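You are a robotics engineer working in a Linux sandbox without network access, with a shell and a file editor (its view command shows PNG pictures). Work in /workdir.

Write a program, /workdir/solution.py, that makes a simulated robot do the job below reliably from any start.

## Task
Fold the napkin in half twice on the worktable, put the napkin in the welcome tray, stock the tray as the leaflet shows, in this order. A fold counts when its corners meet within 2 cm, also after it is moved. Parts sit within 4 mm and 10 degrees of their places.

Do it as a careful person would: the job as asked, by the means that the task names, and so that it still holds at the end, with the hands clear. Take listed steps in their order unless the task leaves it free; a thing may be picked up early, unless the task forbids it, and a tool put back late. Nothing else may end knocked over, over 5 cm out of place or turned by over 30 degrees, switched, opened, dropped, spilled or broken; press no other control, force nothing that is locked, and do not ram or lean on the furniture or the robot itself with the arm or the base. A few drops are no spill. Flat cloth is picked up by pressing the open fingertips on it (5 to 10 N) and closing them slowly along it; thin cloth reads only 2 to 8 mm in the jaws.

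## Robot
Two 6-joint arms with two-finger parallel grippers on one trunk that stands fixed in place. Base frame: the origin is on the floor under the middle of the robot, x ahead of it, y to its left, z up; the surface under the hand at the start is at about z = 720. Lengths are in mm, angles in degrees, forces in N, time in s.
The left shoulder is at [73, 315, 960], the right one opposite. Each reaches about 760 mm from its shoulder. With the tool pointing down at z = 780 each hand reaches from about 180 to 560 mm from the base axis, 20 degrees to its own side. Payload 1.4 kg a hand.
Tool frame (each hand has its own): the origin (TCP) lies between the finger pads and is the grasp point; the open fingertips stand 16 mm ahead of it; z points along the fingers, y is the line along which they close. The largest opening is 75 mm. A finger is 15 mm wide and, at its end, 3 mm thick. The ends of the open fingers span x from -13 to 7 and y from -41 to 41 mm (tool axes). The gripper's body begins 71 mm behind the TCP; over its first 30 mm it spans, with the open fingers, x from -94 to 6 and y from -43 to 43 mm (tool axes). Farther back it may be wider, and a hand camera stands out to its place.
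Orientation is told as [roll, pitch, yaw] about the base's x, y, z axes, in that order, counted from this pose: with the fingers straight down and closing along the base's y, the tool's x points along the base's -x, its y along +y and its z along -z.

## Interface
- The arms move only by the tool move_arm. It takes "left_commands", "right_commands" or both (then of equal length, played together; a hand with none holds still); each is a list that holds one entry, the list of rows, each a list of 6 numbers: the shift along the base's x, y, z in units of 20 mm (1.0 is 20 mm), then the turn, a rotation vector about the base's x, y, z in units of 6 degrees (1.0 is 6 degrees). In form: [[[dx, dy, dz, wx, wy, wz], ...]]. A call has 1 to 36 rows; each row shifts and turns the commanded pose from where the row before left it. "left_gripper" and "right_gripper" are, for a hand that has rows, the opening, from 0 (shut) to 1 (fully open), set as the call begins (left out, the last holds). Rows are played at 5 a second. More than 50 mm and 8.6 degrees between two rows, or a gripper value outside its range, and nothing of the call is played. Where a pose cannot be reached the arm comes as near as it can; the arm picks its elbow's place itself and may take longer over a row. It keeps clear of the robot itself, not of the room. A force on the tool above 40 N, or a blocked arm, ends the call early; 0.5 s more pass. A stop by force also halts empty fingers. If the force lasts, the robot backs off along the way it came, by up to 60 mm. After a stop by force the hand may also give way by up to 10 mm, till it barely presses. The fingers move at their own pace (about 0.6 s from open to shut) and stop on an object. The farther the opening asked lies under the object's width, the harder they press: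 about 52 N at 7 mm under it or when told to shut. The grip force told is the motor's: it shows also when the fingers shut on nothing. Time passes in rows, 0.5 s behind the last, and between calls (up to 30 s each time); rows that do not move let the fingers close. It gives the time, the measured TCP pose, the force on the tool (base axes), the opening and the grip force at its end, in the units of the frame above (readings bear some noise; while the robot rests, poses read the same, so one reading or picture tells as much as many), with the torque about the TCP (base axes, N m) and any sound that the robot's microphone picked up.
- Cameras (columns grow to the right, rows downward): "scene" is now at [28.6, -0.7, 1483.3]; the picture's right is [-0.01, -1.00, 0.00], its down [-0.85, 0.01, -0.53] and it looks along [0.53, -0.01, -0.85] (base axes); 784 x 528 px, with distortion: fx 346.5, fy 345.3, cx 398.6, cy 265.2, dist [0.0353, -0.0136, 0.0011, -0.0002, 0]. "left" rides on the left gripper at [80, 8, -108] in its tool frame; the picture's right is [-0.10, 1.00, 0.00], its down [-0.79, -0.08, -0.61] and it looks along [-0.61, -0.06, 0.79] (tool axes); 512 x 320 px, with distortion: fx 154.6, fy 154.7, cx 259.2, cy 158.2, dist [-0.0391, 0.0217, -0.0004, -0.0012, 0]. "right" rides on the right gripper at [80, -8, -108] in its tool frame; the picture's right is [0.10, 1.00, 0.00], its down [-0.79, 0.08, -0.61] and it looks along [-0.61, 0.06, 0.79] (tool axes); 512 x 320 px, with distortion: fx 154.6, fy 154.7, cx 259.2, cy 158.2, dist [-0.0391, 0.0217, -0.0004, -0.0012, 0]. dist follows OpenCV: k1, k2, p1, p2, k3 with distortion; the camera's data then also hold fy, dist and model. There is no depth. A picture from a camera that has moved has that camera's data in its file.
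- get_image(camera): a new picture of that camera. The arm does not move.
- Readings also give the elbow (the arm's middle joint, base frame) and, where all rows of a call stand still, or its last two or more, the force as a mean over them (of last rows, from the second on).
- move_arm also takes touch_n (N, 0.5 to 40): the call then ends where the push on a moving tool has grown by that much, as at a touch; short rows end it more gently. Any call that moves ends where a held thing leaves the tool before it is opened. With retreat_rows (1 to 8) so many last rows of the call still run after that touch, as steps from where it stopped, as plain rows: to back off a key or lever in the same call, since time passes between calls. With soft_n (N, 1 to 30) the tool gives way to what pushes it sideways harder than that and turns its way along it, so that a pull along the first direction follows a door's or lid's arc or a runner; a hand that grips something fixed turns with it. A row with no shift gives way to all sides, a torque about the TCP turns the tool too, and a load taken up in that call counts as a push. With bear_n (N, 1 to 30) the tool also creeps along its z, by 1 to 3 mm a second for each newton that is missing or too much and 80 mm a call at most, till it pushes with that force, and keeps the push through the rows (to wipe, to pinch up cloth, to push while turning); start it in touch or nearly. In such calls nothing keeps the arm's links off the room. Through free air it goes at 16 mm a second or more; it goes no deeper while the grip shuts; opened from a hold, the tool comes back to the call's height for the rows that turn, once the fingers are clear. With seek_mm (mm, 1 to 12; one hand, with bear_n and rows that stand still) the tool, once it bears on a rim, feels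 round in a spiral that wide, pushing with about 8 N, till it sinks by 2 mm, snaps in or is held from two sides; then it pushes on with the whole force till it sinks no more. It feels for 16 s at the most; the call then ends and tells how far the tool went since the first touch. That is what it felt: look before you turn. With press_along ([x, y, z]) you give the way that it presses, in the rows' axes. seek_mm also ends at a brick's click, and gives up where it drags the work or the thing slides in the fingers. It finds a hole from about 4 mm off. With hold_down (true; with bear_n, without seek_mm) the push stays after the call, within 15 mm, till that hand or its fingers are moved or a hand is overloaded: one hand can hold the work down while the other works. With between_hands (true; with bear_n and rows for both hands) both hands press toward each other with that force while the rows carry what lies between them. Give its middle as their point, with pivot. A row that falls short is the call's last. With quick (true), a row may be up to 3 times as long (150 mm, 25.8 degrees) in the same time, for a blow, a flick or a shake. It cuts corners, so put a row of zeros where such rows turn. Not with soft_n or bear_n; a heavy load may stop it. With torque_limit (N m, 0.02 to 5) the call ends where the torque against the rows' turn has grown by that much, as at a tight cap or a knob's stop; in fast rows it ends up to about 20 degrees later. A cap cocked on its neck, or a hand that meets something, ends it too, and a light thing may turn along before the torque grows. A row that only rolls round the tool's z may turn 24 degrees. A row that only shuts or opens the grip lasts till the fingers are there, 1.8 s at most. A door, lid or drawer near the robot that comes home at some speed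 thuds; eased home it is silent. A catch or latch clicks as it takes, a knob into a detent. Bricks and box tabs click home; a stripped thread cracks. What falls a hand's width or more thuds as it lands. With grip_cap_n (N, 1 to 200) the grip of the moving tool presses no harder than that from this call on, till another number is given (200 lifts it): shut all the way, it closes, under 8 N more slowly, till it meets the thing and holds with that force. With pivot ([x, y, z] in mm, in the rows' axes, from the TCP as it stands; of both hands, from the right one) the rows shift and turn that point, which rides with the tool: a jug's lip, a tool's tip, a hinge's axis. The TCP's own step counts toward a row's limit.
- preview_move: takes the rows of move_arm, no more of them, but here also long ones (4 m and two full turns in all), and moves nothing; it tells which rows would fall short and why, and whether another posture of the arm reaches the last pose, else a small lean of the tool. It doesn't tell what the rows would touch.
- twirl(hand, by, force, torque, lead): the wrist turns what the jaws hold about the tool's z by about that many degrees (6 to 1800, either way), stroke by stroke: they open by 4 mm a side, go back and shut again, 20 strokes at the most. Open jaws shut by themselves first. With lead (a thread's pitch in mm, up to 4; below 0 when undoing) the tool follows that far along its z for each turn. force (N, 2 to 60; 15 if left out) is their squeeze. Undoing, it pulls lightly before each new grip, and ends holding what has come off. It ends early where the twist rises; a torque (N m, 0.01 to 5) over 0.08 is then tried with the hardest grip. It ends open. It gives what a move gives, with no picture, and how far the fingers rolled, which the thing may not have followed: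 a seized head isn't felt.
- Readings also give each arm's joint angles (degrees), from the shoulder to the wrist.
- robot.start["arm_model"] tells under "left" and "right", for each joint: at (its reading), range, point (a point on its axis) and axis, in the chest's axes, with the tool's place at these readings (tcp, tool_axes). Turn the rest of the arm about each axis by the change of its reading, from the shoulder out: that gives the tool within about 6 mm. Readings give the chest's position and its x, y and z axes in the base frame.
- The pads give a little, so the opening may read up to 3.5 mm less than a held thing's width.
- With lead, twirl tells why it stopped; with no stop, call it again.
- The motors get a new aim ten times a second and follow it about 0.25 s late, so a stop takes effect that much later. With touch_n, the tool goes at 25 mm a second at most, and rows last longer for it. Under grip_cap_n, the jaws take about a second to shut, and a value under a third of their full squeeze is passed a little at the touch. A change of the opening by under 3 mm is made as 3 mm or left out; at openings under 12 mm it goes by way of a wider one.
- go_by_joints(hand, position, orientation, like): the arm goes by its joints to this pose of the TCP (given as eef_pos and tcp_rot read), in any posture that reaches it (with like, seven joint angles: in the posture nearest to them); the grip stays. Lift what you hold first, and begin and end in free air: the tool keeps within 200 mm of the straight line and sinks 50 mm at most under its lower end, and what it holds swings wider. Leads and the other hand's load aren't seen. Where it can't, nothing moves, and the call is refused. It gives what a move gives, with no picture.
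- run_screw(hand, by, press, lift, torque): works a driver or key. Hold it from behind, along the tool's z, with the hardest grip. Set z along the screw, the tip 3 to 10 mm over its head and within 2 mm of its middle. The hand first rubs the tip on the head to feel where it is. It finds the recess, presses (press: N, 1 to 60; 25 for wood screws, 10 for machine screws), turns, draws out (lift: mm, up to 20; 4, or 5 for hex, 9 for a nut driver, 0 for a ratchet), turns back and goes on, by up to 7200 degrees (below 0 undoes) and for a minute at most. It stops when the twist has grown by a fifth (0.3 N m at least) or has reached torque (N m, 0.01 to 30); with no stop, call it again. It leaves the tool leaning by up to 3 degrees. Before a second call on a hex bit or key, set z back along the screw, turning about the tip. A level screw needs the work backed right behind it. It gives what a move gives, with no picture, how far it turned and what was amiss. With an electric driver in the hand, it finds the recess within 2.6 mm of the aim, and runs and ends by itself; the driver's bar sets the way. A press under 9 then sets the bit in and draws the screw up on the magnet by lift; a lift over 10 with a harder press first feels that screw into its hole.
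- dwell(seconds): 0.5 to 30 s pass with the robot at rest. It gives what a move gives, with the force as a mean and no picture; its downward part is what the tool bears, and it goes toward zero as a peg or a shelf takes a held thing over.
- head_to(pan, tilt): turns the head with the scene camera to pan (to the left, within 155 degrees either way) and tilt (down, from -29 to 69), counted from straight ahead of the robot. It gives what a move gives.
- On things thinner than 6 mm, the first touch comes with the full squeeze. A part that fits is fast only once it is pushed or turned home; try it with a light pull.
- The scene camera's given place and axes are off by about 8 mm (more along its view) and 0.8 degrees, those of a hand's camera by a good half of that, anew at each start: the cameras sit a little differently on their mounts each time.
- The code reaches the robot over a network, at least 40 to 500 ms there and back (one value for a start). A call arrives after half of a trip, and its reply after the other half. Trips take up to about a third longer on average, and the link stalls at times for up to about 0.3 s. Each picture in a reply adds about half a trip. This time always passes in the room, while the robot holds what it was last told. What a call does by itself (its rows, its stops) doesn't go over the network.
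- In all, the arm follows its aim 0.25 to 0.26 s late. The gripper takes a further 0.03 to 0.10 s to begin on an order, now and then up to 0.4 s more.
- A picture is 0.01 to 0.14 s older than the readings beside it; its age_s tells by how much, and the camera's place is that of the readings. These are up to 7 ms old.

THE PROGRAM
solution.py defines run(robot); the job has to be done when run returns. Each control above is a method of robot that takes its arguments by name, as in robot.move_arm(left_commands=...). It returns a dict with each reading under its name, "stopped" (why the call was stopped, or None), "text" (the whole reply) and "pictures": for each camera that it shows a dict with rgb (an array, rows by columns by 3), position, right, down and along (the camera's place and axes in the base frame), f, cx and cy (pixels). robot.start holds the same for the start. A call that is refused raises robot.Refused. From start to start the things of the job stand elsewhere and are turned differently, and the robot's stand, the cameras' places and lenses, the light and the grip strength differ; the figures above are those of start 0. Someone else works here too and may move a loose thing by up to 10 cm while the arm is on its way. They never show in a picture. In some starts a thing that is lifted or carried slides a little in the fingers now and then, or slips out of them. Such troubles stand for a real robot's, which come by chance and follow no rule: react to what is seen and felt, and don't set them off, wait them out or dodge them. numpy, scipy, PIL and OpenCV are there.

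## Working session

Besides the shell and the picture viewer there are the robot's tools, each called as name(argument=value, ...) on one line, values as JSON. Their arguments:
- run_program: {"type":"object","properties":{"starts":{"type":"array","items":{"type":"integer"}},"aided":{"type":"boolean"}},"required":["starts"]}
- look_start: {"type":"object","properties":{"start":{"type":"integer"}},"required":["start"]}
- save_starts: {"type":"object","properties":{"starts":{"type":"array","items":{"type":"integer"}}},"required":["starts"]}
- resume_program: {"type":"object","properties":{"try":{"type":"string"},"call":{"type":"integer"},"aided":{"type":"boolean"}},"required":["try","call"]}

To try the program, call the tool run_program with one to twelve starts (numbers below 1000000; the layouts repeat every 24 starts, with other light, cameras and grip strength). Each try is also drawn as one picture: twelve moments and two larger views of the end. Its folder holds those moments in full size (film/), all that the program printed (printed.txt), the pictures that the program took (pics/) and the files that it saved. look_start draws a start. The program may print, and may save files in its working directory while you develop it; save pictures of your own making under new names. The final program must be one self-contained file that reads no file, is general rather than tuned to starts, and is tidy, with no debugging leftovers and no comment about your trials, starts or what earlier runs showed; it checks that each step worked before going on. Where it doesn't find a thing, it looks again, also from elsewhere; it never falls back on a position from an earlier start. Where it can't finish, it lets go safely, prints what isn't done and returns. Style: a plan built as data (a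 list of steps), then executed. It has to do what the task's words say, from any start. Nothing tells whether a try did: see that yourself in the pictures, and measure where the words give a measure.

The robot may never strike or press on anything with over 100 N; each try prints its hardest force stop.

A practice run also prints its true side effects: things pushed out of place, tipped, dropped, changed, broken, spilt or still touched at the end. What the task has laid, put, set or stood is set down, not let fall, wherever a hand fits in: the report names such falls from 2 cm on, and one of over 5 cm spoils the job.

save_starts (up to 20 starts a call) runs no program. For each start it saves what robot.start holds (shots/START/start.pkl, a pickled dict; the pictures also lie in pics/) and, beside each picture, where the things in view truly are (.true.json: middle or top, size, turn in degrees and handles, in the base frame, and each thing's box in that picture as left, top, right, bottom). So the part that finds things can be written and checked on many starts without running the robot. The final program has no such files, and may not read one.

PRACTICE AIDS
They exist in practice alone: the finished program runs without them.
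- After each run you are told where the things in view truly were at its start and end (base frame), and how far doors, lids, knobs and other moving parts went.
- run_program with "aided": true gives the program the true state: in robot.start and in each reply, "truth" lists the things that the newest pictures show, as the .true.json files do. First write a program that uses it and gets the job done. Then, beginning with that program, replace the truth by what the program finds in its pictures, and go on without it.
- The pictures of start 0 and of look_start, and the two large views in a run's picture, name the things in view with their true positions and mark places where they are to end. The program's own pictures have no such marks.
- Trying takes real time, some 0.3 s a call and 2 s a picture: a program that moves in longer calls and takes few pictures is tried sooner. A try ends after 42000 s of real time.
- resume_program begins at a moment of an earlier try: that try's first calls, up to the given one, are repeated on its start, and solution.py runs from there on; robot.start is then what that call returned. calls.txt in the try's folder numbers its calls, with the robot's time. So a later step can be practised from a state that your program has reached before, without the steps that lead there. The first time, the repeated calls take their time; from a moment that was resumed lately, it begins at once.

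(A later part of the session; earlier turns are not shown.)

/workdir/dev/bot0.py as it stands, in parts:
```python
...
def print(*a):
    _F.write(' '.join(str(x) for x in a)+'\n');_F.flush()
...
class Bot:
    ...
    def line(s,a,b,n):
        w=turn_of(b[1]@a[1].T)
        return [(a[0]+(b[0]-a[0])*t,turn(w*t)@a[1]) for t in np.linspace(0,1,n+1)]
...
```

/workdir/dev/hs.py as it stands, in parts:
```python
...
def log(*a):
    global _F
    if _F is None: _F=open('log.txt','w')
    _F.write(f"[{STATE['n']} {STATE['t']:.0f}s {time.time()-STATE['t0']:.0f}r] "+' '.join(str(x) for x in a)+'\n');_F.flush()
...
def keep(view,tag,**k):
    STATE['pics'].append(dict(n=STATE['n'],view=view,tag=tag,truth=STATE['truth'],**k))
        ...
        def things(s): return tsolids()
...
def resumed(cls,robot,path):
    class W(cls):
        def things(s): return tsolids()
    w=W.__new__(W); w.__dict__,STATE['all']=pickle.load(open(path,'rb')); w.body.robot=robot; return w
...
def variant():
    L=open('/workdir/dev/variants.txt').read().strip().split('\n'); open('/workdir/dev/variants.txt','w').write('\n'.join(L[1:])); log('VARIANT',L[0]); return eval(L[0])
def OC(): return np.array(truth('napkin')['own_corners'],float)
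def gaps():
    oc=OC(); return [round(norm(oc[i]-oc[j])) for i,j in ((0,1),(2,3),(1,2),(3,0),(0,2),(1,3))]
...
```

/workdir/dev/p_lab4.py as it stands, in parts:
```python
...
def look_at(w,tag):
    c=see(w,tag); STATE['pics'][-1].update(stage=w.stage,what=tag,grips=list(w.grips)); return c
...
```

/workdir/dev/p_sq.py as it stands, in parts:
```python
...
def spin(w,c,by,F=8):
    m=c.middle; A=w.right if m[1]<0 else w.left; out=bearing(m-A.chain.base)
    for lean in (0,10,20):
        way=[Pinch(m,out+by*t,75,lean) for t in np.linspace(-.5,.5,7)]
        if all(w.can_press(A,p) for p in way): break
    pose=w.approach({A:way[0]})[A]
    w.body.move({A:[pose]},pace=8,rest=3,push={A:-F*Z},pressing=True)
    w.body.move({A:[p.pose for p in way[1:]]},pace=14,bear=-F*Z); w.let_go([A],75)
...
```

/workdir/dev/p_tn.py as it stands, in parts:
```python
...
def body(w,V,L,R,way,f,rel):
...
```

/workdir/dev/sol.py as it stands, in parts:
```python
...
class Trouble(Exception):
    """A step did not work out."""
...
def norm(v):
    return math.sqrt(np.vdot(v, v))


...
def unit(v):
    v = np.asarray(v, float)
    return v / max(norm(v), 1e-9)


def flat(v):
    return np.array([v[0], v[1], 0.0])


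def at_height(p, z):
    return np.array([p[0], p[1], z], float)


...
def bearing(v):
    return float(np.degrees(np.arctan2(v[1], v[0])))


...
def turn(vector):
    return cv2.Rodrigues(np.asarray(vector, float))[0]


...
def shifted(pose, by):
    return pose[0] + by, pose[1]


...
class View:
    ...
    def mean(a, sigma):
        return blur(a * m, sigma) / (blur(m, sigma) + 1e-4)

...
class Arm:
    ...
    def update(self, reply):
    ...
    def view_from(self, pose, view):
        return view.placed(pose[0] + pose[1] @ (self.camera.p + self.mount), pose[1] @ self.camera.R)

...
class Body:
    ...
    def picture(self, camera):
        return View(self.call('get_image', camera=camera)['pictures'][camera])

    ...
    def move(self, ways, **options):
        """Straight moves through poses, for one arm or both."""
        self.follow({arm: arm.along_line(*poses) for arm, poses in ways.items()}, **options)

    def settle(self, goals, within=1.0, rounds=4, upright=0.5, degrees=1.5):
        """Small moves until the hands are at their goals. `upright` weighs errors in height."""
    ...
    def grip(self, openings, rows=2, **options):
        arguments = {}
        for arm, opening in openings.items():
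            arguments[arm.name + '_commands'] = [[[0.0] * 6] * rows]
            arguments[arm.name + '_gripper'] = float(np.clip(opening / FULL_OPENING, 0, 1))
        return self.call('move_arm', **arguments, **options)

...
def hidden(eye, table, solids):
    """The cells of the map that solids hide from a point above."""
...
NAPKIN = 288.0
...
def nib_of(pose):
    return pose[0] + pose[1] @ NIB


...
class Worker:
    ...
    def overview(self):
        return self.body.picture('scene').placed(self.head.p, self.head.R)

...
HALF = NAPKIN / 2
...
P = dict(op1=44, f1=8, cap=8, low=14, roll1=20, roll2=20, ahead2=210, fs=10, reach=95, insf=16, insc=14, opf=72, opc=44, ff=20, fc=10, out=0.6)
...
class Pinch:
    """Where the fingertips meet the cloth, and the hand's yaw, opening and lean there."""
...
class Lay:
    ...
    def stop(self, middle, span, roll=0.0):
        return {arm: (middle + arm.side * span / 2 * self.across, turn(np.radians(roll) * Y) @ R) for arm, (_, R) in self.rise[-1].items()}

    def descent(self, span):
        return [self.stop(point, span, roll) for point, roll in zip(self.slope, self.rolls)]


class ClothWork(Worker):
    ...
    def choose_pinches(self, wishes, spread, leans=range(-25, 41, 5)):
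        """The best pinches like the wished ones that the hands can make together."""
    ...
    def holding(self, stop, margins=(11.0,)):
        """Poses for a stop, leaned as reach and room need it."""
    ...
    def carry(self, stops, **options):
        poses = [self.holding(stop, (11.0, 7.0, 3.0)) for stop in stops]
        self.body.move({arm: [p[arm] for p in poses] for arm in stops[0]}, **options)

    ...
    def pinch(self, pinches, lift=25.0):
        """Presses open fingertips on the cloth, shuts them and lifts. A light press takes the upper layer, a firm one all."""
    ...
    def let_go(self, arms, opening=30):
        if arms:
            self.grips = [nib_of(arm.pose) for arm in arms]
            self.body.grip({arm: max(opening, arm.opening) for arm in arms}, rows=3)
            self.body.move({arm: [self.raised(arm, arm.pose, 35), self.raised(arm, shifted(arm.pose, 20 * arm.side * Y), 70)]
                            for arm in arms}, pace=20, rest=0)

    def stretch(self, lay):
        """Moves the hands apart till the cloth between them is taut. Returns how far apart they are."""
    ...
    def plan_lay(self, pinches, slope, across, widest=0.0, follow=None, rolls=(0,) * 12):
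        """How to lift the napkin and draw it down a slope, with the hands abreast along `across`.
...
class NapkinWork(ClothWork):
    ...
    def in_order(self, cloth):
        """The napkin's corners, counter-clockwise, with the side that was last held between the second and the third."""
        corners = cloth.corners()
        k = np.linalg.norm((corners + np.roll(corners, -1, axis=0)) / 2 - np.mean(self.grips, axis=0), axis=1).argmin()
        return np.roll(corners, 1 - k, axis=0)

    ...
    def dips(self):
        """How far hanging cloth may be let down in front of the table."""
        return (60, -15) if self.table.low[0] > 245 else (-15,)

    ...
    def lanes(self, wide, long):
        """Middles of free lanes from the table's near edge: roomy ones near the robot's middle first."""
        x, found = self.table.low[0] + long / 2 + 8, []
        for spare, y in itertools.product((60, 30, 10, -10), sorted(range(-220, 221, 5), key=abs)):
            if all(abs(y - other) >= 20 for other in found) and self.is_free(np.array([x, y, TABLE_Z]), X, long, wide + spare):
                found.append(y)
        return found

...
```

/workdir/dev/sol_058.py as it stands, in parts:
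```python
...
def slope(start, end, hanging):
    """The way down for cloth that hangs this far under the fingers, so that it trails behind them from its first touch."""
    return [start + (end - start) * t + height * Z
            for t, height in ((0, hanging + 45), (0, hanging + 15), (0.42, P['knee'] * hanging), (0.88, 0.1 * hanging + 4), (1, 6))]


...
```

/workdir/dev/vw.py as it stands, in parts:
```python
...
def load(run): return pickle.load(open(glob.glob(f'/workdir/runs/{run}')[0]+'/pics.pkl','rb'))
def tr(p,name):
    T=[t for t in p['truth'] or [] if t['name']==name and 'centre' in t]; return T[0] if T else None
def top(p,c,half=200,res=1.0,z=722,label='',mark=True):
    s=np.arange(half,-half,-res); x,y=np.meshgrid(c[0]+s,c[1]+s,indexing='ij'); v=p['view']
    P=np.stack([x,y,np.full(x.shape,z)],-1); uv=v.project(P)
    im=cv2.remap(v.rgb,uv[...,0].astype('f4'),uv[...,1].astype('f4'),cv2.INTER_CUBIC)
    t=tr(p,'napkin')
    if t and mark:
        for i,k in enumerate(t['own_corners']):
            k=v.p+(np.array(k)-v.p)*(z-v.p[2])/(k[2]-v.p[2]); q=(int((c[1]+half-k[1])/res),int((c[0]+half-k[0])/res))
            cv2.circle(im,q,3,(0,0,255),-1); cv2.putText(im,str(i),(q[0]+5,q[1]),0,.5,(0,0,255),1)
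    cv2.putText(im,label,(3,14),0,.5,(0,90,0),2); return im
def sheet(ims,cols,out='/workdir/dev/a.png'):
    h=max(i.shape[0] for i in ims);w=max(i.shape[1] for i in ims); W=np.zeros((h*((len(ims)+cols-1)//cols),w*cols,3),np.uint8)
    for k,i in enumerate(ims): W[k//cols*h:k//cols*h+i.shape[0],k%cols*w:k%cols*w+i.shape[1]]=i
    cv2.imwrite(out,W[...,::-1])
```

```bash
cd /workdir/dev; python t70.py 074 | cut -c1-260
```

```text
720 20 strip yaw -107 order [2, 3, 0, 1] strip pairs [-2.  0.  2.] [-12.  -3.   2.] 
    hang [[-6, -12, 13], [-1, 4, 3], [4, 8, -20], [4, 1, 3]] end [[8, -9, 4], [2, 0, 1], [-15, 7, 1], [4, 2, 1]]
722 20 strip yaw -68 order [2, 1, 0, 3] strip pairs [ 0. 10.  1.] [ 4. -1.  4.] 
    hang [[-10, 4, 5], [-4, -8, -11], [3, 3, 2], [10, 0, 3]] end [[-1, 5, 5], [-17, -5, 6], [8, 1, 2], [9, 0, 1]]
730 20 strip yaw -59 order [1, 0, 2, 3] strip pairs [ 1.  2. 13.] [2. 0. 0.] 
    hang [[-19, -14, 2], [3, -18, -22], [11, 18, 12], [5, 14, 8]] end [[-6, -11, 13], [-20, -21, 1], [14, 17, 3], [10, 14, 4]]
745 20 strip yaw -73 order [2, 1, 0, 3] strip pairs [-2. -5. 13.] [-6.  2.  0.] 
    hang [[-12, 82, 27], [-6, -96, -29], [7, -82, -40], [10, 96, 42]] end [[27, 84, 16], [-28, -98, 5], [-43, -84, 1], [43, 98, 1]]
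745 20 strip yaw -76 order [2, 3, 0, 1] strip pairs [-1.  5.  0.] [ 0. -4.  1.] 
    hang [[0, 0, 1], [-9, -12, -1], [3, 10, -2], [6, 3, 3]] end [[-2, 1, 10], [-4, -12, 16], [0, 6, 4], [6, 6, 3]]
747 20 strip yaw -78 order [2, 1, 0, 3] strip pairs [ 1. -1. 10.] [ 0. -1.  2.] 
    hang [[-5, 96, 49], [-4, -81, -33], [4, -90, -40], [4, 74, 24]] end [[45, 112, 13], [-26, -102, 14], [-39, -99, 2], [20, 90, 2]]
747 20 strip yaw -80 order [0, 1, 3, 2] strip pairs [0. 2. 0.] [-2. -1. 10.] 
    hang [[-2, -35, -27], [-19, 41, 37], [15, -38, -25], [7, 33, 15]] end [[-22, -30, 12], [34, 35, 1], [-26, -38, 1], [14, 32, 1]]
761 20 strip yaw -118 order [3, 0, 1, 2] strip pairs [-1.  0.  1.] [ 4.  3. 18.] 
    hang [[-13, -6, 2], [-13, 9, -12], [7, 9, -5], [19, -11, 15]] end [[-1, 0, 14], [-9, 5, 10], [-5, 10, 7], [14, -15, 1]]
```

View /workdir/dev/a.png

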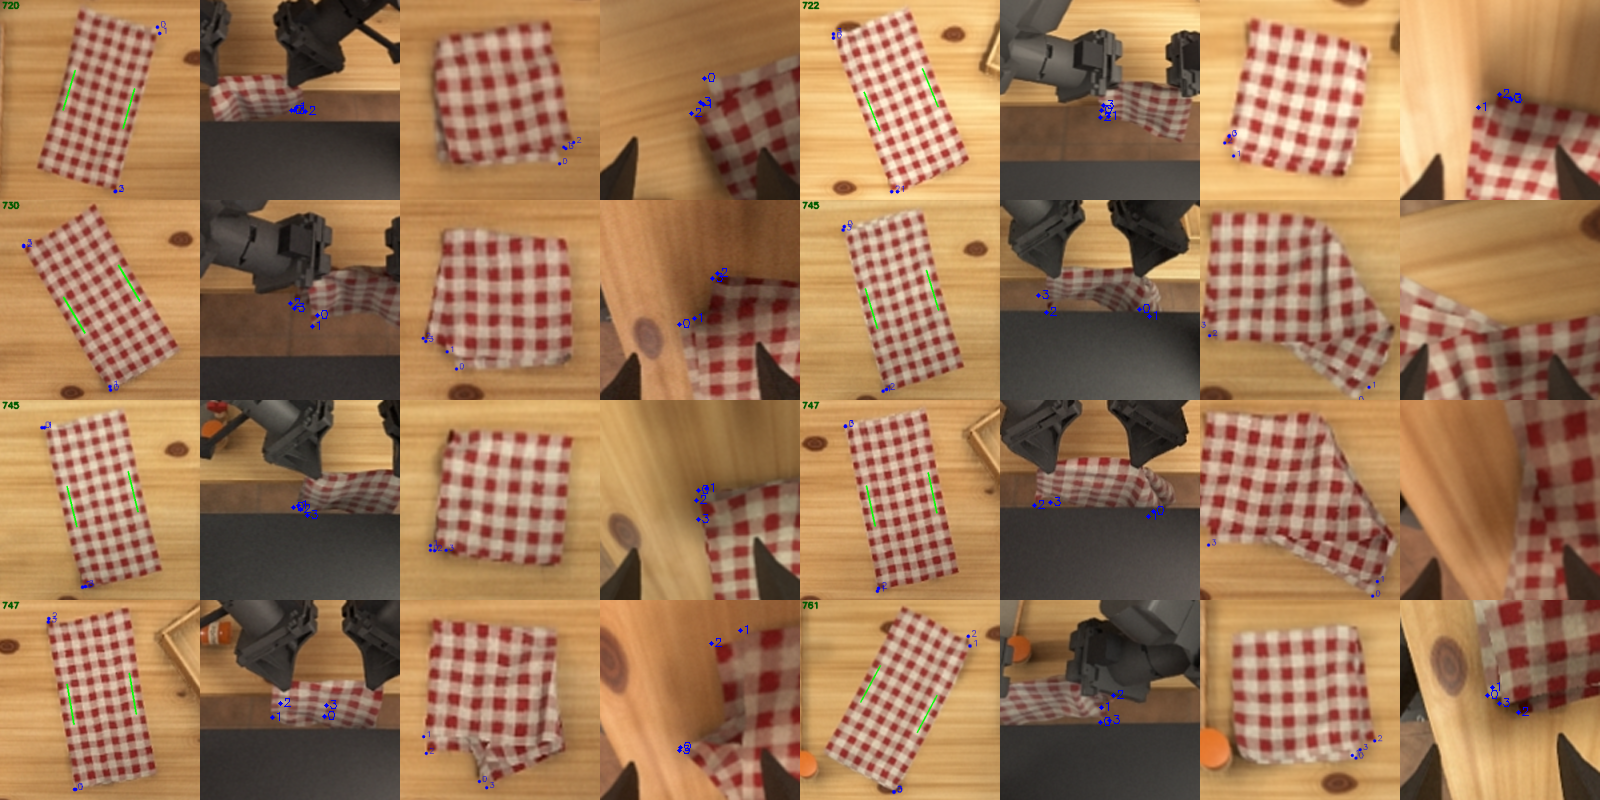

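```bash
cd /workdir/runs; for r in 720 722 730 745 747 761; do grep -A14 "PLAN 2" 074_start$r/log.txt | grep -E "pressed|shut|lifted" | sed -E 's/F \[[^]]*\]//g; s/ +/ /g' | cut -c1-150 | sed "s/^/$r /"; done | head -40
```

```text
720 [99 234s 694r] pressed l open 43.9 sq 0.2 off [ 0. 2.3 -2.7] r open 72.3 sq 0.0 off [-5. -3.9 -5.9] 
720 [100 242s 765r] shut l open 2.0 sq 19.4 off [-0.6 3.1 -3.1] r open 6.6 sq 7.2 off [ 1.1 -2.6 -5.9] 
720 [101 244s 781r] lifted l open 2.0 sq 18.8 off [ 1.2 -4.1 24.8] r open 2.6 sq 52.2 off [-3.4 -0.7 24.1] 
722 [98 262s 788r] pressed l open 71.6 sq 0.1 off [-2.3 3.4 -3.2] r open 43.9 sq 0.1 off [-1.7 -3. -0.1] 
722 [99 271s 861r] shut l open 4.3 sq 16.6 off [ 7.8 5.8 -3.6] r open 6.5 sq 18.0 off [ 0.2 -1.9 0.1] 
722 [100 273s 881r] lifted l open 3.2 sq 9.4 off [-5.2 -5.3 28.4] r open 1.4 sq 56.5 off [-6.2 0.5 19.9] 
730 [120 337s 1010r] pressed l open 71.6 sq 0.0 off [-4.1 3.1 -4.4] r open 43.9 sq 0.6 off [-1.5 -1. -5.9] 
730 [121 343s 1048r] shut l open 2.5 sq 58.5 off [ 4.6 2.9 -4.6] r open 2.1 sq 51.8 off [-1.7 -2.7 -6.2] 
730 [122 345s 1066r] lifted l open 2.5 sq 59.1 off [-4.5 -2. 27.7] r open 2.1 sq 51.9 off [-2.1 4.3 20.2] 
745 [150 372s 1158r] pressed l open 60.0 sq 0.0 off [-3. 5.6 -7.4] r open 44.5 sq 0.3 off [ 3. -2. 0.2] 
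745 [151 380s 1238r] shut l open 10.3 sq 52.8 off [ 0. 3.9 -5.9] r open 1.9 sq 15.9 off [ 3.5 -2.8 0.5] 
745 [152 382s 1260r] lifted l open 9.9 sq 50.9 off [-0.1 2.2 25.2] r open 1.9 sq 15.8 off [-4.3 0.8 20.4] 
745 [282 736s 2514r] pressed l open 59.3 sq 0.2 off [-1.5 6. -4.8] r open 43.7 sq 0.1 off [ 2.1 -1.8 0.9] 
745 [283 744s 2613r] shut l open 3.0 sq 11.1 off [ 6.2 6.3 -5.5] r open 2.3 sq 55.1 off [ 1.7 -1.7 0.9] 
745 [284 746s 2634r] lifted l open 2.7 sq 10.6 off [-4.7 -0.9 27.5] r open 2.3 sq 54.9 off [ 1.7 3.8 24.4] 
747 [117 279s 873r] pressed l open 59.5 sq 0.1 off [-4.7 6.8 -7. ] r open 43.9 sq 0.0 off [ 1.9 -3.8 -0.9] 
747 [118 284s 918r] shut l open 10.2 sq 57.9 off [ 0.3 5.2 -5.9] r open 2.0 sq 58.6 off [-1. -4.3 -1.2] 
747 [119 286s 936r] lifted l open 9.2 sq 52.4 off [-2.7 1.5 23.9] r open 1.7 sq 58.5 off [ 5.4 1.2 23.8] 
747 [235 584s 1944r] pressed l open 59.5 sq 0.1 off [-3.7 5. -6.1] r open 43.9 sq 0.1 off [ 1.9 -2.3 -0.6] 
747 [236 592s 2015r] shut l open 8.2 sq 50.4 off [ 3.1 4.5 -6.2] r open 3.1 sq 13.0 off [ 1.5 -2.3 -0.7] 
747 [237 594s 2034r] lifted l open 7.5 sq 47.5 off [-3.8 -0.6 25.4] r open 3.1 sq 12.9 off [-1.8 1.5 22.9] 
761 [135 327s 996r] pressed l open 43.8 sq 0.0 off [-1.3 2. -0.7] r open 60.1 sq 0.1 off [-3.5 -3.9 -8.5] 
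761 [136 335s 1070r] shut l open 3.6 sq 8.6 off [ 2.6 1.9 -0.7] r open 9.0 sq 55.4 off [ 4.7 -1.6 -5. ] 
761 [137 337s 1085r] lifted l open 3.5 sq 7.2 off [-6.8 0.7 22.2] r open 8.5 sq 52.1 off [-3.5 0.8 28.4] 
```

```bash
cd /workdir/dev; cat > t80.py <<'EOF'
from vw import *
import os
ims=[];C=int(os.environ.get('C',10));S=int(os.environ.get('S',190))
for r in sys.argv[1:]:
    L=load(r); row=[]
    for p in L:
        if p.get('what')!='spread': continue
        t=tr(p,'napkin'); c=np.array(p['cloth'].middle); im=top(p,c,190,1.0,label=f"{r[-3:]} {t['lies_open']}")
        f=lambda k:(int(c[1]+190-k[1]),int(c[0]+190-k[0]))
        i=L.index(p) if False else [k for k,q in enumerate(L) if q is p][0]
        for pose in p.get('poses',[]):
            n=nib_of(pose); cv2.line(im,f(n-25*pose[1][:,1]),f(n+25*pose[1][:,1]),(0,255,0),3)
        for g in p['grips']: cv2.circle(im,f(g),7,(0,0,0),2)
        for k in t['own_corners']: cv2.putText(im,str(int(k[2]-720)),(f(k)[0]-10,f(k)[1]+22),0,.7,(0,0,255),2)
        row.append(cv2.resize(im,(S,S),interpolation=cv2.INTER_AREA))
    row=row[1:C+1]; ims+=row+[row[0]*0]*(C-len(row))
sheet(ims,C)
EOF
C=9 S=215 python t80.py 074_start724 074_start756 074_start749 074_start752 074_start720
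```

```text
(no output)
```

View /workdir/dev/a.png

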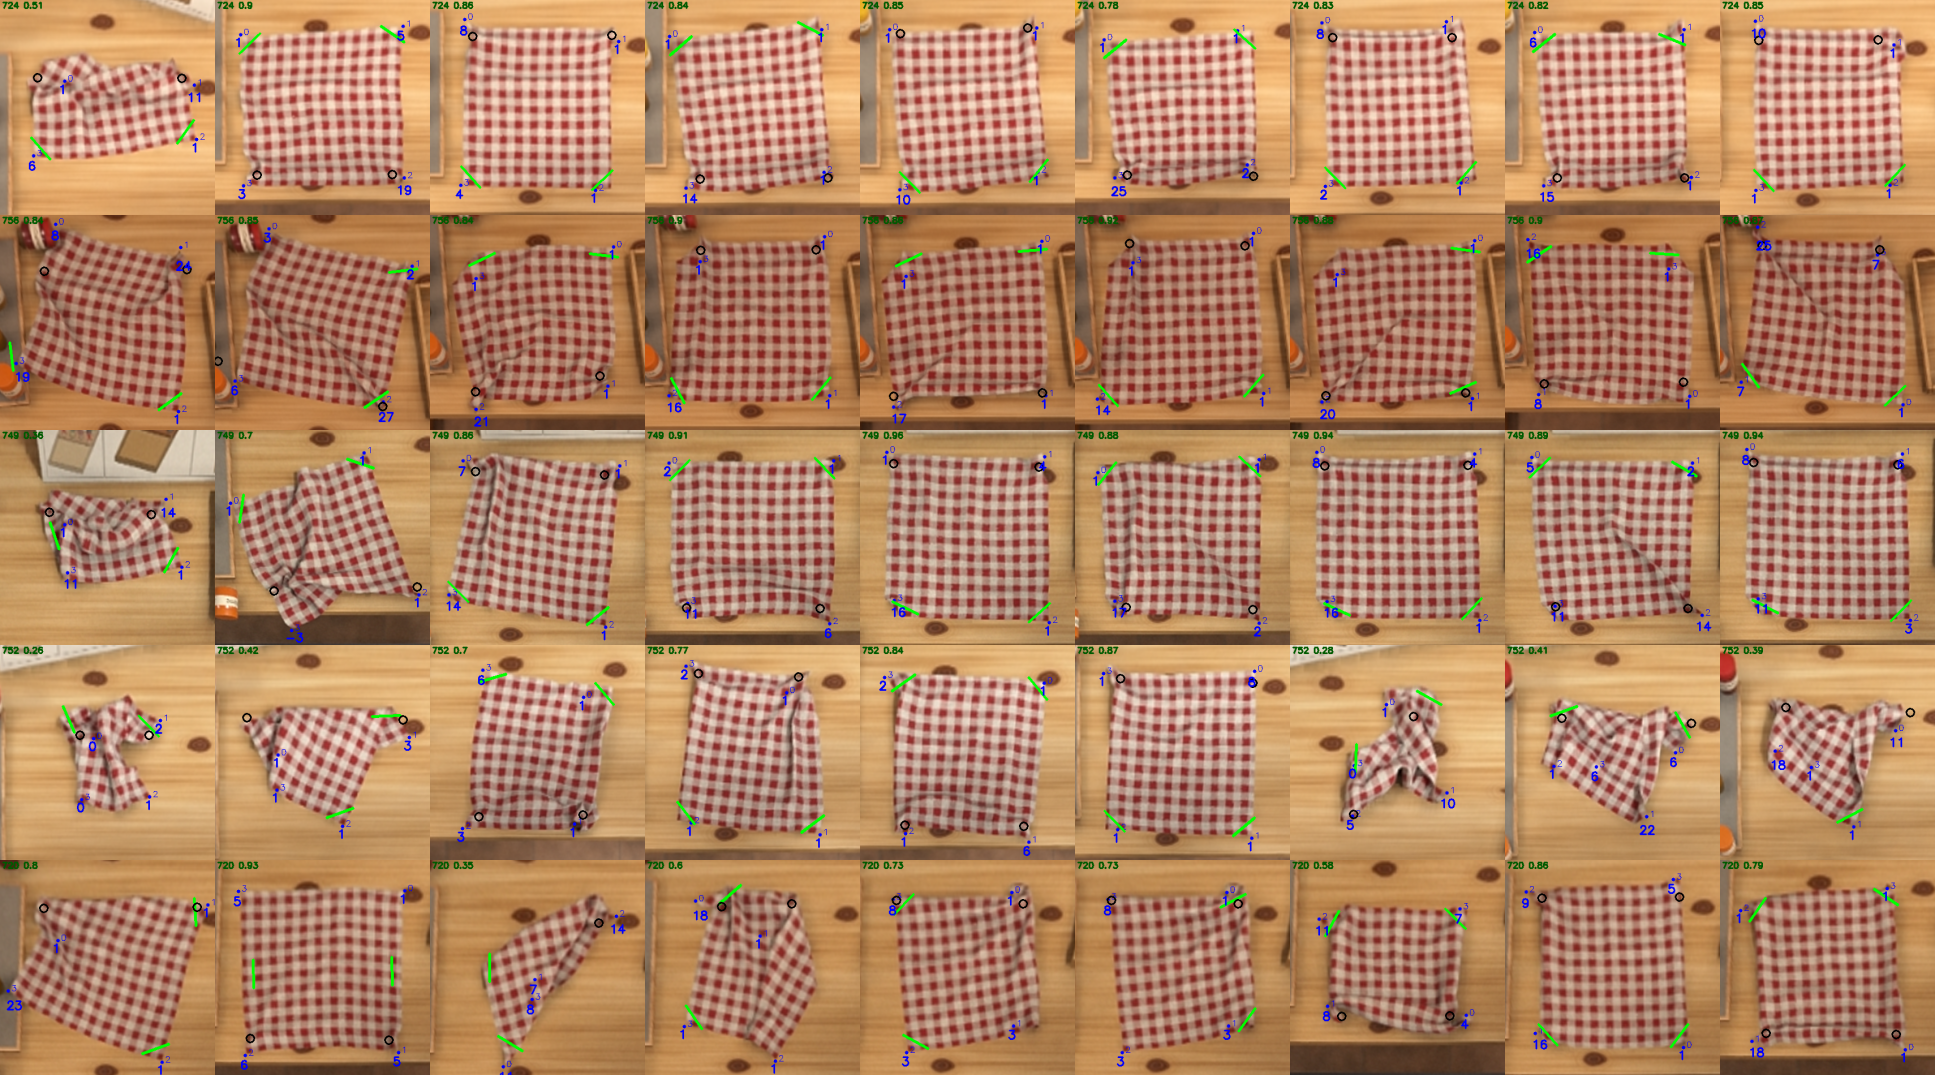

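```bash
cd /workdir/runs; ls -d 06[0-5]_* 03[1-3]_* | tr '\n' ' '; for r in 061* 062* 063* 064* 065*; do echo "== $r"; grep -E "VARIANT|SEE|NAP" $r/log.txt | tail -7 | sed -E 's/ +/ /g' | cut -c1-190; done 2>/dev/null | head -70
```

```text
031_start136 032_start136 033_start136 060_start480 060_start489 060_start503 060_start507 060_start514 060_start525 060_start532 060_start536 060_start546 060_start554 060_start557 060_start567 061_start288 062_start288 063_start288 064_start288 065_start288 == 061_start288
[16 242s 296r] NAP 731.0 0.5 [[272, 3, 724], [562, -44, 723], [563, -47, 722], [278, 7, 721]]
[16 242s 297r] SEE swivel area 0.5 sides [288. 141. 291. 144.] true 0.5 [294, 290, 3, 8, 295, 289] [4. 3. 2. 1.]
[31 274s 399r] NAP 1057.0 0.06 [[226, -82, 1057], [225, -89, 763], [222, -85, 756], [229, -67, 1042]]
[33 282s 444r] NAP 851.0 0.38 [[514, -79, 851], [313, -88, 721], [302, -81, 721], [517, -65, 835]]
[37 290s 485r] NAP 760.0 0.26 [[328, -61, 760], [318, -89, 721], [307, -84, 721], [330, -47, 744]]
[42 304s 511r] NAP 739.0 0.26 [[305, -64, 737], [318, -89, 721], [307, -84, 721], [308, -54, 726]]
[42 304s 512r] SEE fold2 area 0.27 sides [151. 150. 147. 152.] true 0.26 [32, 30, 12, 15, 26, 37] [17. 1. 1. 6.]
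== 062_start288
[0 0s 78r] VARIANT dict(pkl='061_start288/swivel_16.pkl',gap=22.,close=1,pat=1,carry=0,P=dict(ins_open=48,ins_closed=14),**{'from':2})
[2 243s 80r] NAP 731.0 0.5 [[272, 3, 724], [562, -44, 723], [563, -47, 722], [278, 7, 721]]
[2 243s 81r] SEE spread area 0.5 sides [288. 142. 292. 144.] true 0.5 [294, 290, 3, 8, 295, 289] [4. 3. 2. 1.]
[13 266s 133r] NAP 743.0 0.47 [[281, 25, 733], [550, -47, 723], [553, -50, 722], [281, 35, 722]]
[15 269s 147r] NAP 772.0 0.47 [[269, 19, 760], [532, -46, 723], [535, -50, 722], [267, 28, 755]]
== 063_start288
[0 0s 0r] VARIANT dict(pkl='061_start288/swivel_16.pkl',close=1,carry=0,P=dict(m=2,leans=(20,46)),**{'from':2})
[2 243s 3r] NAP 731.0 0.5 [[272, 3, 724], [562, -44, 723], [563, -47, 722], [278, 7, 721]]
[2 243s 3r] SEE spread area 0.5 sides [288. 142. 292. 145.] true 0.5 [294, 290, 3, 8, 295, 289] [4. 3. 2. 1.]
[17 278s 134r] NAP 928.0 0.08 [[213, -80, 781], [248, -70, 790], [234, -74, 779], [219, -81, 785]]
[23 297s 174r] NAP 756.0 0.25 [[352, -91, 724], [366, -81, 720], [353, -84, 721], [356, -86, 721]]
[23 297s 174r] SEE fold2 area 0.26 sides [155. 145. 139. 153.] true 0.25 [18, 4, 13, 7, 8, 11] [4. 0. 1. 1.]
== 064_start288
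[0 0s 1r] VARIANT dict(pkl='061_start288/swivel_16.pkl',close=1,carry=0,P=dict(m=4,ff=10,fc=10),**{'from':2})
[2 243s 2r] NAP 731.0 0.5 [[272, 3, 724], [562, -44, 723], [563, -47, 722], [278, 7, 721]]
[2 243s 3r] SEE spread area 0.5 sides [288. 142. 292. 145.] true 0.5 [294, 290, 3, 8, 295, 289] [4. 3. 2. 1.]
== 065_start288
[0 0s 1r] VARIANT dict(pkl='061_start288/swivel_16.pkl',close=1,carry=0,P=dict(m=1,leans=(10,41)),**{'from':2})
[2 243s 2r] NAP 731.0 0.5 [[272, 3, 724], [562, -44, 723], [563, -47, 722], [278, 7, 721]]
[2 243s 3r] SEE spread area 0.5 sides [288. 142. 292. 145.] true 0.5 [294, 290, 3, 8, 295, 289] [4. 3. 2. 1.]
[15 276s 76r] NAP 922.0 0.08 [[204, -97, 792], [256, -93, 783], [254, -92, 785], [210, -85, 784]]
[21 294s 120r] NAP 750.0 0.26 [[340, -63, 727], [359, -85, 721], [359, -91, 721], [346, -60, 722]]
[21 294s 121r] SEE fold2 area 0.26 sides [146. 143. 140. 160.] true 0.26 [30, 34, 6, 8, 34, 28] [7. 1. 1. 2.]
```

```bash
cd /workdir/dev; cat p_f2.py; cat t74.py; ls p_*.py | tr '\n' ' '; grep -h SAVED ../runs/074_*/log.txt | head -30 | tr '\n' ';'; for d in ../runs/074_*; do echo $d $(ls $d | grep pkl | tr '\n' ' '); done
```

```text
import sys; sys.path.insert(0,'/workdir/dev')
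from hs import *
from p_lab4 import look_at,closeups
def rel():
    oc=OC(); return (oc-at_height(oc.mean(0),720)).round().astype(int).tolist()
class Enough(Exception): pass
def hk(w,V):
    def hook(tag,a=None):
        if tag=='plan':
            STATE['pics'][-1].update(poses=[p.pose for p in a.values()],P=dict(P),pinches=list(a.values())); log('PLAN',[(p.point.round(),round(p.yaw),p.lean,p.opening) for p in a.values()]); STATE['P']=a; return
        if tag=='note': log('NOTE',a); return
        if tag=='step' and a not in V.get('peek',()): return
        if tag in('pressed','step','shut','lifted','hang','down'):
            w.overview(); STATE['pics'][-1].update(tag='mid',what=tag); Q=STATE['P']; l,r=Q[w.left].point,Q[w.right].point; ac=unit(l-r); A=np.array([np.cross(ac,Z),ac,Z]); o=(l+r)/2
            log('MID',tag,a if tag=='step' else '',((OC()-o)@A.T).round().astype(int).tolist() if tag not in('hang','down') else rel(),*[f'{x.name[0]} op {x.opening} off {A@(nib_of(x.pose)-p.point)} {ypl(x.pose[1])} F {A@x.force}' for x,p in Q.items()])
            if 1:
                for x in Q: keep(x.view_from(x.pose,w.body.picture(x.name)),x.name,what=tag,pose=x.pose,opening=x.opening)
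            if tag==V.get('until'): raise Enough
    sol.HOOK=hook
@guarded
def run(robot):
    V=variant(); P.update(V.get('P',{})); w=resumed(NapkinWork,robot,'/workdir/runs/'+V['pkl']); w.body.call('dwell',seconds=.5); w.stage=2; hk(w,V)
    if V.get('until'): w.let_go=lambda *a:None
    c=look_at(w,'swivel')
    try: w.fold_again(c)
    except Enough: return
    c=look_at(w,'fold2'); log('RES',max(gaps()),rel())
from vw import *
import os; ims=[]
for run in sys.argv[1:]:
  L=load(run+'_*'); plan=[p for p in L if 'pinches' in p][0]; c=np.mean([q.point for q in plan['pinches']],axis=0)
  for p in L:
    if p.get('what') in os.environ.get('W','pressed,step,shut,lifted').split(','):
        if p['tag'] in('mid','scene'): ims.append(top(p,np.array(tr(p,'napkin')['centre']),150,1.0,label=run+p['what'],z=722 if p['what']!='hang' else 800))
        else:
            v=p['view']; u=v.project(nib_of(p['pose'])); ims.append(cv2.resize(cv2.getRectSubPix(v.rgb,(150,150),(float(u[0]),float(u[1]-25))),(300,300),interpolation=cv2.INTER_CUBIC))
sheet(ims,int(os.environ.get('C',6)))
p_aa.py p_cal.py p_d1.py p_d2.py p_d3.py p_f2.py p_fold.py p_gt.py p_k.py p_lab.py p_lab2.py p_lab3.py p_lab4.py p_lab5.py p_lab6.py p_lab7.py p_p1.py p_pt.py p_r1.py p_ridge.py p_rv.py p_sq.py p_sw.py p_tn.py [58 135s 422r] SAVED flat58 after call 58;[92 219s 667r] SAVED half92 after call 92;[111 270s 918r] SAVED quarter111 after call 111;[57 153s 483r] SAVED flat57 after call 57;[89 240s 758r] SAVED half89 after call 89;[110 301s 1014r] SAVED quarter110 after call 110;[76 188s 596r] SAVED flat76 after call 76;[110 273s 885r] SAVED half110 after call 110;[172 436s 1565r] SAVED flat172 after call 172;[207 520s 1869r] SAVED half207 after call 207;[76 215s 694r] SAVED flat76 after call 76;[111 314s 976r] SAVED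 half111 after call 111;[132 374s 1219r] SAVED quarter132 after call 132;[183 540s 1779r] SAVED flat183 after call 183;[110 267s 830r] SAVED flat110 after call 110;[141 350s 1117r] SAVED half141 after call 141;[162 407s 1385r] SAVED quarter162 after call 162;[242 634s 2211r] SAVED flat242 after call 242;[274 716s 2474r] SAVED half274 after call 274;[294 772s 2755r] SAVED quarter294 after call 294;[74 174s 576r] SAVED flat74 after call 74;[109 263s 846r] SAVED half109 after call 109;[129 310s 1042r] SAVED quarter129 after call 129;[194 479s 1631r] SAVED flat194 after call 194;[226 566s 1911r] SAVED half226 after call 226;[247 619s 2160r] SAVED quarter247 after call 247;[262 652s 2305r] SAVED flat262 after call 262;[92 221s 669r] SAVED flat92 after call 92;[126 302s 950r] SAVED half126 after call 126;[147 362s 1202r] SAVED quarter147 after call 147;../runs/074_start720 flat58.pkl half92.pkl pics.pkl quarter111.pkl
../runs/074_start722 flat57.pkl half89.pkl pics.pkl quarter110.pkl
../runs/074_start724 pics.pkl
../runs/074_start727 flat172.pkl flat76.pkl half110.pkl half207.pkl pics.pkl
../runs/074_start730 flat76.pkl half111.pkl pics.pkl quarter132.pkl
../runs/074_start734 flat183.pkl pics.pkl
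../runs/074_start745 flat110.pkl flat242.pkl half141.pkl half274.pkl pics.pkl quarter162.pkl quarter294.pkl
../runs/074_start747 flat194.pkl flat74.pkl half109.pkl half226.pkl pics.pkl quarter129.pkl quarter247.pkl
../runs/074_start749 flat262.pkl pics.pkl
../runs/074_start752 pics.pkl
../runs/074_start756 pics.pkl
../runs/074_start761 flat92.pkl half126.pkl pics.pkl quarter147.pkl
```

```bash
cd /workdir/runs; for r in 745 761; do grep -E "SEE (fold2|pat|tray)|PAT" 074_start$r/log.txt | sed -E 's/ +/ /g' | cut -c1-230; grep -B1 -E "SEE (pat)" 074_start$r/log.txt | head -1| cut -c1-200; done; grep -E "SEE|RES|PLAN" 073_start624/log.txt | cut -c1-250; grep -h "SEE fold1" 074_*/log.txt | sed -E 's/.*true//'; cat ../dev/p_rv.py | head -50 | cut -c1-240
```

```text
[162 407s 1385r] SEE fold2 area 0.36 sides [105. 271. 177. 204.] true 0.36 [21, 26, 191, 202, 184, 209] [ 1. 5. 16. 1.]
[294 772s 2755r] SEE fold2 area 0.25 sides [150. 141. 140. 149.] true 0.25 [6, 14, 12, 22, 8, 25] [ 4. 3. 10. 16.]
[308 813s 2823r] PAT 10 [ -0.3 -1.2 -14.4] [-1.7 -3.1 11.1]
[312 822s 2840r] SEE pat area 0.25 sides [150. 140. 141. 151.] true 0.25 [6, 11, 9, 14, 5, 18] [4. 2. 3. 9.]
[328 864s 2990r] SEE tray [1, 8, 12, 17, 11, 18] [[-69.0, 87.0, 5.0], [-69.0, 87.0, 4.0], [-73.0, 79.0, 12.0], [-70.0, 72.0, 13.0]]
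[312 822s 2840r] NAP  744.0 0.25 [[354, 9, 724], [360, 9, 722], [352, 5, 723], [350, -4, 729]]
[147 362s 1202r] SEE fold2 area 0.27 sides [158. 145. 150. 158.] true 0.27 [7, 25, 32, 10, 32, 13] [10. 7. 1. 14.]
[162 400s 1277r] PAT 10 [ -1.9 1.2 -14.9] [ 1.4 -1.7 13.2]
[166 408s 1296r] SEE pat area 0.27 sides [158. 145. 150. 158.] true 0.27 [6, 22, 31, 10, 31, 12] [ 8. 4. 1. 10.]
[166 408s 1296r] NAP  750.0 0.27 [[304, 119, 728], [307, 122, 724], [327, 99, 721], [312, 113, 730]]
[2 226s 2r] SEE swivel area 0.48 sides [290. 138. 290. 138.] true 0.5 [293, 294, 4, 5, 297, 290] [1. 1. 1. 4.]
[2 226s 3r] PLAN [(array([481., 138., 720.]), -107, 35, 44), (array([449.,  35., 720.]), 73, 35, 72)]
[38 282s 248r] SEE fold2 area 0.27 sides [155. 139. 155. 152.] true 0.27 [11, 11, 3, 9, 12, 11] [1. 1. 1. 8.]
[38 282s 248r] RES 12 [[-5, -5, 1], [0, 5, 1], [3, 4, 1], [1, -4, 8]]
 0.51 [10, 4, 290, 295, 299, 286] [1. 2. 3. 1.]
 0.51 [291, 290, 9, 5, 287, 294] [1. 3. 4. 4.]
 0.5 [295, 284, 13, 9, 290, 289] [ 4.  8. 19.  3.]
 0.49 [291, 296, 5, 11, 293, 294] [6. 4. 3. 1.]
 0.5 [12, 3, 289, 292, 290, 291] [ 1. 13.  6.  6.]
 0.49 [10, 24, 296, 275, 297, 275] [ 1.  1.  1. 11.]
 0.51 [294, 289, 16, 7, 296, 287] [ 7.  1. 16.  6.]
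 0.49 [4, 6, 290, 293, 293, 291] [ 1.  2. 15. 14.]
 0.5 [294, 293, 12, 2, 294, 293] [ 1.  1. 13.  3.]
 0.51 [2, 10, 292, 293, 291, 294] [ 1.  1. 17.  7.]
 0.51 [295, 282, 6, 31, 300, 277] [ 1.  5.  8. 23.]
 0.5 [286, 290, 18, 1, 289, 287] [ 4.  5. 23.  5.]
import sys; sys.path.insert(0,'/workdir/dev')
from hs import *
def rel(a,tag,way):
    d=(OC()-nib_of(a.pose))@np.array([way,np.cross(Z,way),Z]).T; log('REL',tag,a.opening,d.round().astype(int).tolist())
def pic(w,a): keep(w.body.picture(a.name),'hup')
def reversal(w,V):
    C=ccw(); C=C[np.argsort(C[:,1])]; R,L=C[:2].mean(0),C[2:].mean(0); way=unit(R-L); f=np.cross(Z,way); a=w.right; B=np.argsort(OC()[:,1])[:2]
    op=V['op']; p=w.choose_pinches({a:Pinch(L+V['inset']*way+V['side']*f,bearing(f),op,V['draw']*way)},0); w.pinch(p)
    s=at_height(nib_of(a.pose),720); T=tool(p[a].yaw); go=lambda *P,**k:w.carry([{a:(x,T)} for x in P],loaded=True,**k)
    go(s+25*Z); pic(w,a); w.overview(); rel(a,'up',way)
    go(s+130*Z+25*way,s+285*Z+10*way,s+285*Z-60*way,pace=25,rest=4); w.overview(); rel(a,'hang',way)
    go(s+262*Z-50*way,s+125*Z+150*way,pace=20); w.overview(); rel(a,'mid',way)
    b=at_height(OC()[B].mean(0),720); e=b+V['back']*way+V['side']*f
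    go(e+110*way+112*Z,e+50*way+62*Z,pace=16); w.overview(); b=at_height(OC()[B].mean(0),720); e=b+V['back']*way+V['side']*f
    go(e+15*way+28*Z,e+12*Z,pace=10); w.body.settle({a:by_nib(e+12*Z,T)},within=1.5,rounds=2); w.overview(); rel(a,'end',way); pic(w,a); n=nib_of(a.pose)
    w.body.grip({a:op},rows=4); pic(w,a); w.body.move({a:[shifted(a.pose,25*Z),shifted(a.pose,60*Z)]},pace=12)
    see(w,'fold2'); log('REL final',((OC()-n)@np.array([way,np.cross(Z,way),Z]).T).round().astype(int).tolist())
def tent(w,V):
    cl=STATE['pics'][-1]['cloth']; C=cl.corners(); k=int(cl.sides()[0]>cl.sides()[1]); C=np.roll(C,k,axis=0); o,c=sorted([(C[1]+C[2])/2,(C[3]+C[0])/2],key=lambda p:p@w.way); u=unit(c-o)
    A,Bm=(w.left,w.right) if u[1]>0 else (w.right,w.left)
    P=w.choose_pinches({A:Pinch(c-20*u,bearing(u),75),Bm:Pinch(o+22*u,bearing(u),75)},0); log('PLAN',[(x.yaw,x.lean) for x in P.values()])
    w.pinch({A:P[A]}); w.body.move({A:[shifted(P[A].pose,V['h']*Z)]},pace=12); pic(w,A); w.overview(); log('REL first',A.opening)
    w.pinch({Bm:P[Bm]}); log('REL second',Bm.opening); pic(w,Bm); w.overview()
    way=np.cross(u,Z); way*=np.sign(way[0]); end=(o+c)/2+40*way; start=end-195*way; P={a:P[a] for a in w.arms}
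    lay=w.plan_lay(P,[start+175*Z,start+150*Z,end+7*Z],u*A.side,112,[None]); w.pinch=lambda p:None; w.lay(lay); del w.pinch; see(w,'fold2')
@guarded
def run(robot):
    V=variant(); w=resumed(NapkinWork,robot,f'/workdir/runs/{V["src"]}/half.pkl'); see(w,'half'); globals()[V['kind']](w,V); save(w,'quarter')
```

```bash
cd /workdir/dev; cat > p_rv2.py <<'EOF'
import sys; sys.path.insert(0,'/workdir/dev')
from hs import *
from p_lab4 import look_at,closeups
class Enough(Exception): pass
def plan(w,C,V):
    a,b,c,d=C; (hem,closed),(hem2,closed2)=sorted([(a,b),(d,c)],key=lambda e:e[0][0]+e[1][0])
    along=unit(hem2+closed2-hem-closed); across=unit(closed-hem); t=np.radians(V.get('ang',45))
    u,v=[np.cos(t)*along+s*np.sin(t)*across for s in (1,-1)]
    wishes=[Pinch(hem+V['ih']*unit(along+across),bearing(u),V['oh'],press=V['fh']),Pinch(closed+V['ic']*unit(along-across),bearing(v),V['oc'],press=V['fc'])]
    Q=w.choose_pinches(dict(zip(w.arms,sorted(wishes,key=lambda p:-p.point[1]))),V.get('spread',0),range(20,51,5))
    if not Q: raise Trouble('no pinch')
    near=w.table.low[0]; L=NAPKIN-.7*V['ih']; xb=max(near+40,V.get('xb',300))
    for dip,y in itertools.product(w.dips(),w.lanes(HALF,xb-near+200)):
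        x=max(near-55,204); pt=lambda x,z:np.array([x,y,720+z])
        way=[pt(x,L+45),pt(x,L-dip),pt(near+35,L-.7*dip-10),pt(xb+L-122+60,122)]
        back=[pt(xb+144-15,112),pt(xb+70,62),pt(xb+22,10)]
        lay=w.plan_lay(Q,way+back,Y,norm(Q[w.left].point-Q[w.right].point)+8,1.0)
        if lay: return lay,hem,hem2
    raise Trouble('no lay')
def reversal(w,c,V):
    lay,hem,hem2=plan(w,w.in_order(c),V); Q=lay.pinches; H=min(Q,key=lambda a:norm(Q[a].point-hem)); order=np.argsort(np.linalg.norm(OC()-hem,axis=1)); top,bot=order[:2],order[2:]
    STATE['pics'][-1].update(poses=[p.pose for p in Q.values()],pinches=list(Q.values())); log('PLAN',[(p.point.round(),round(p.yaw),p.lean,p.opening) for p in Q.values()],'held',top,(OC()[top]-Q[H].point).round().tolist(),'pair2',OC()[bot[0]]-OC()[bot[1]])
    def mid(tag,a=None):
        w.overview(); STATE['pics'][-1].update(tag='mid',what=tag); n=nib_of(H.pose)
        log('MID',tag,(OC()[top]-n).round().astype(int).tolist(),(OC()[bot]-at_height(n,720)).round().astype(int).tolist(),[x.opening for x in Q],'nib',n)
        for x in Q: keep(x.view_from(x.pose,w.body.picture(x.name)),x.name,what=tag,pose=x.pose,opening=x.opening)
        if tag==V.get('until'): raise Enough
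    sol.HOOK=lambda tag,a=None: mid(tag) if tag=='lifted' else log(tag,*[f'{x.opening} {nib_of(x.pose)-p.point}' for x,p in Q.items()])
    w.pinch(Q,40); w.carry(lay.rise,pace=28); span=w.stretch(lay)-2; D=lay.descent(span)
    w.carry(D[:1],pace=22,rest=3,loaded=True); mid('hang')
    w.carry(D[1:4],pace=18,loaded=True); mid('far')
    b=at_height(OC()[bot].mean(0),720); spin=turn(np.radians(bearing(lay.across)-bearing(Q[w.left].point-Q[w.right].point))*Z)
    goal=b+spin@(Q[H].point-hem)*V.get('k',1.0); e=goal-H.side*span/2*Y; shift=flat(e-lay.slope[-1]); log('shift',shift)
    S=[lay.stop(p+shift,span) for p in lay.slope[4:]]
    w.carry(S[:2],pace=16,loaded=True); w.carry(S[2:],pace=10,loaded=True); w.body.settle(w.holding(S[2],(7.,3.)),within=1.5,rounds=2); mid('down')
    if V.get('unp'):
        w.body.move({a:[shifted(a.pose,-10*Z)] for a in Q},pace=6,rest=3,push={a:-V['unp']*Z for a in Q},pressing=True); w.body.grip({a:p.opening for a,p in Q.items()},rows=8)
    w.let_go(list(Q),34)
@guarded
def run(robot):
    V=dict(ih=27,ic=27,oh=50,oc=44,fh=20,fc=10); V.update(variant()); P.update(V.get('P',{})); w=resumed(NapkinWork,robot,'/workdir/runs/'+V['pkl']); w.body.call('dwell',seconds=.5); w.stage=2
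    c=look_at(w,'swivel')
    try: reversal(w,c,V)
    except Enough: return
    c=look_at(w,'fold2'); oc=OC(); log('RES',max(gaps()),(oc-at_height(oc.mean(0),720)).round().astype(int).tolist())
EOF
cat > t81.py <<'EOF'
from vw import *
import hs,p_rv2,mock
from hs import STATE
hs.log=lambda *a:None
for run,call in [('067_start624',97),('074_start720',92),('074_start722',89),('074_start730',111),('074_start745',141),('074_start761',126)]:
    w=hs.resumed(NapkinWork,None,f'/workdir/runs/{run}/half{call}.pkl'); c=[p for p in load(run) if p['n']==call and 'cloth' in p][0]['cloth']
    w.free=~hidden(w.head.p,w.table,w.things())&~w.covered
    for ang in (45,60,75):
        try:
            lay,hem,_=p_rv2.plan(w,w.in_order(c),dict(ih=27,ic=27,oh=50,oc=44,fh=20,fc=10,ang=ang)); print(run,w.table.low[0],ang,[(p.point.round()[:2],round(p.yaw),p.lean) for p in lay.pinches.values()],lay.slope[-1])
        except Trouble as e: print(run,w.table.low[0],ang,e,w.in_order(c)[:,:2].round().tolist())
EOF
timeout 500 python t81.py 2>&1 | cut -c1-220
```

```text
067_start624 260.0 45 no pinch [[576.0, -22.0], [621.0, 108.0], [344.0, 196.0], [300.0, 66.0]]
067_start624 260.0 60 no pinch [[576.0, -22.0], [621.0, 108.0], [344.0, 196.0], [300.0, 66.0]]
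067_start624 260.0 75 [(array([356., 172.]), -94, 40), (array([324.,  78.]), 56, 40)] [322.   0. 730.]
074_start720 260.0 45 no pinch [[596.0, -37.0], [638.0, 96.0], [353.0, 171.0], [316.0, 36.0]]
074_start720 260.0 60 [(array([367., 148.]), -75, 45), (array([340.,  49.]), 45, 45)] [322.   0. 730.]
074_start720 260.0 75 [(array([367., 148.]), -90, 40), (array([340.,  49.]), 60, 40)] [322.   0. 730.]
074_start722 310.0 45 no pinch [[318.0, 54.0], [375.0, -74.0], [644.0, 32.0], [593.0, 162.0]]
074_start722 310.0 60 [(array([343.,  44.]), -37, 45), (array([385., -49.]), 83, 45)] [372.   0. 730.]
074_start722 310.0 75 [(array([343.,  44.]), -51, 40), (array([385., -49.]), 99, 40)] [372.   0. 730.]
074_start730 310.0 45 no pinch [[329.0, -24.0], [398.0, -148.0], [651.0, 2.0], [578.0, 122.0]]
074_start730 310.0 60 [(array([355., -31.]), -31, 45), (array([ 405., -122.]), 89, 40)] [372.   0. 730.]
074_start730 310.0 75 [(array([355., -31.]), -46, 40), (array([ 405., -122.]), 104, 40)] [372.   0. 730.]
074_start745 260.0 45 no pinch [[297.0, -39.0], [341.0, -176.0], [620.0, -102.0], [584.0, 33.0]]
074_start745 260.0 60 no pinch [[297.0, -39.0], [341.0, -176.0], [620.0, -102.0], [584.0, 33.0]]
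074_start745 260.0 75 [(array([321., -52.]), -57, 45), (array([ 354., -152.]), 93, 35)] [322.  20. 730.]
074_start761 260.0 45 no pinch [[526.0, -9.0], [594.0, 115.0], [336.0, 253.0], [268.0, 127.0]]
074_start761 260.0 60 no pinch [[526.0, -9.0], [594.0, 115.0], [336.0, 253.0], [268.0, 127.0]]
074_start761 260.0 75 no pinch [[526.0, -9.0], [594.0, 115.0], [336.0, 253.0], [268.0, 127.0]]
```

```bash
cd /workdir/dev; cp p_rv2.py ../solution.py; cat > variants.txt <<'EOF'
dict(pkl='074_start720/half92.pkl',ang=60)
EOF
```

```text
(no output)
```

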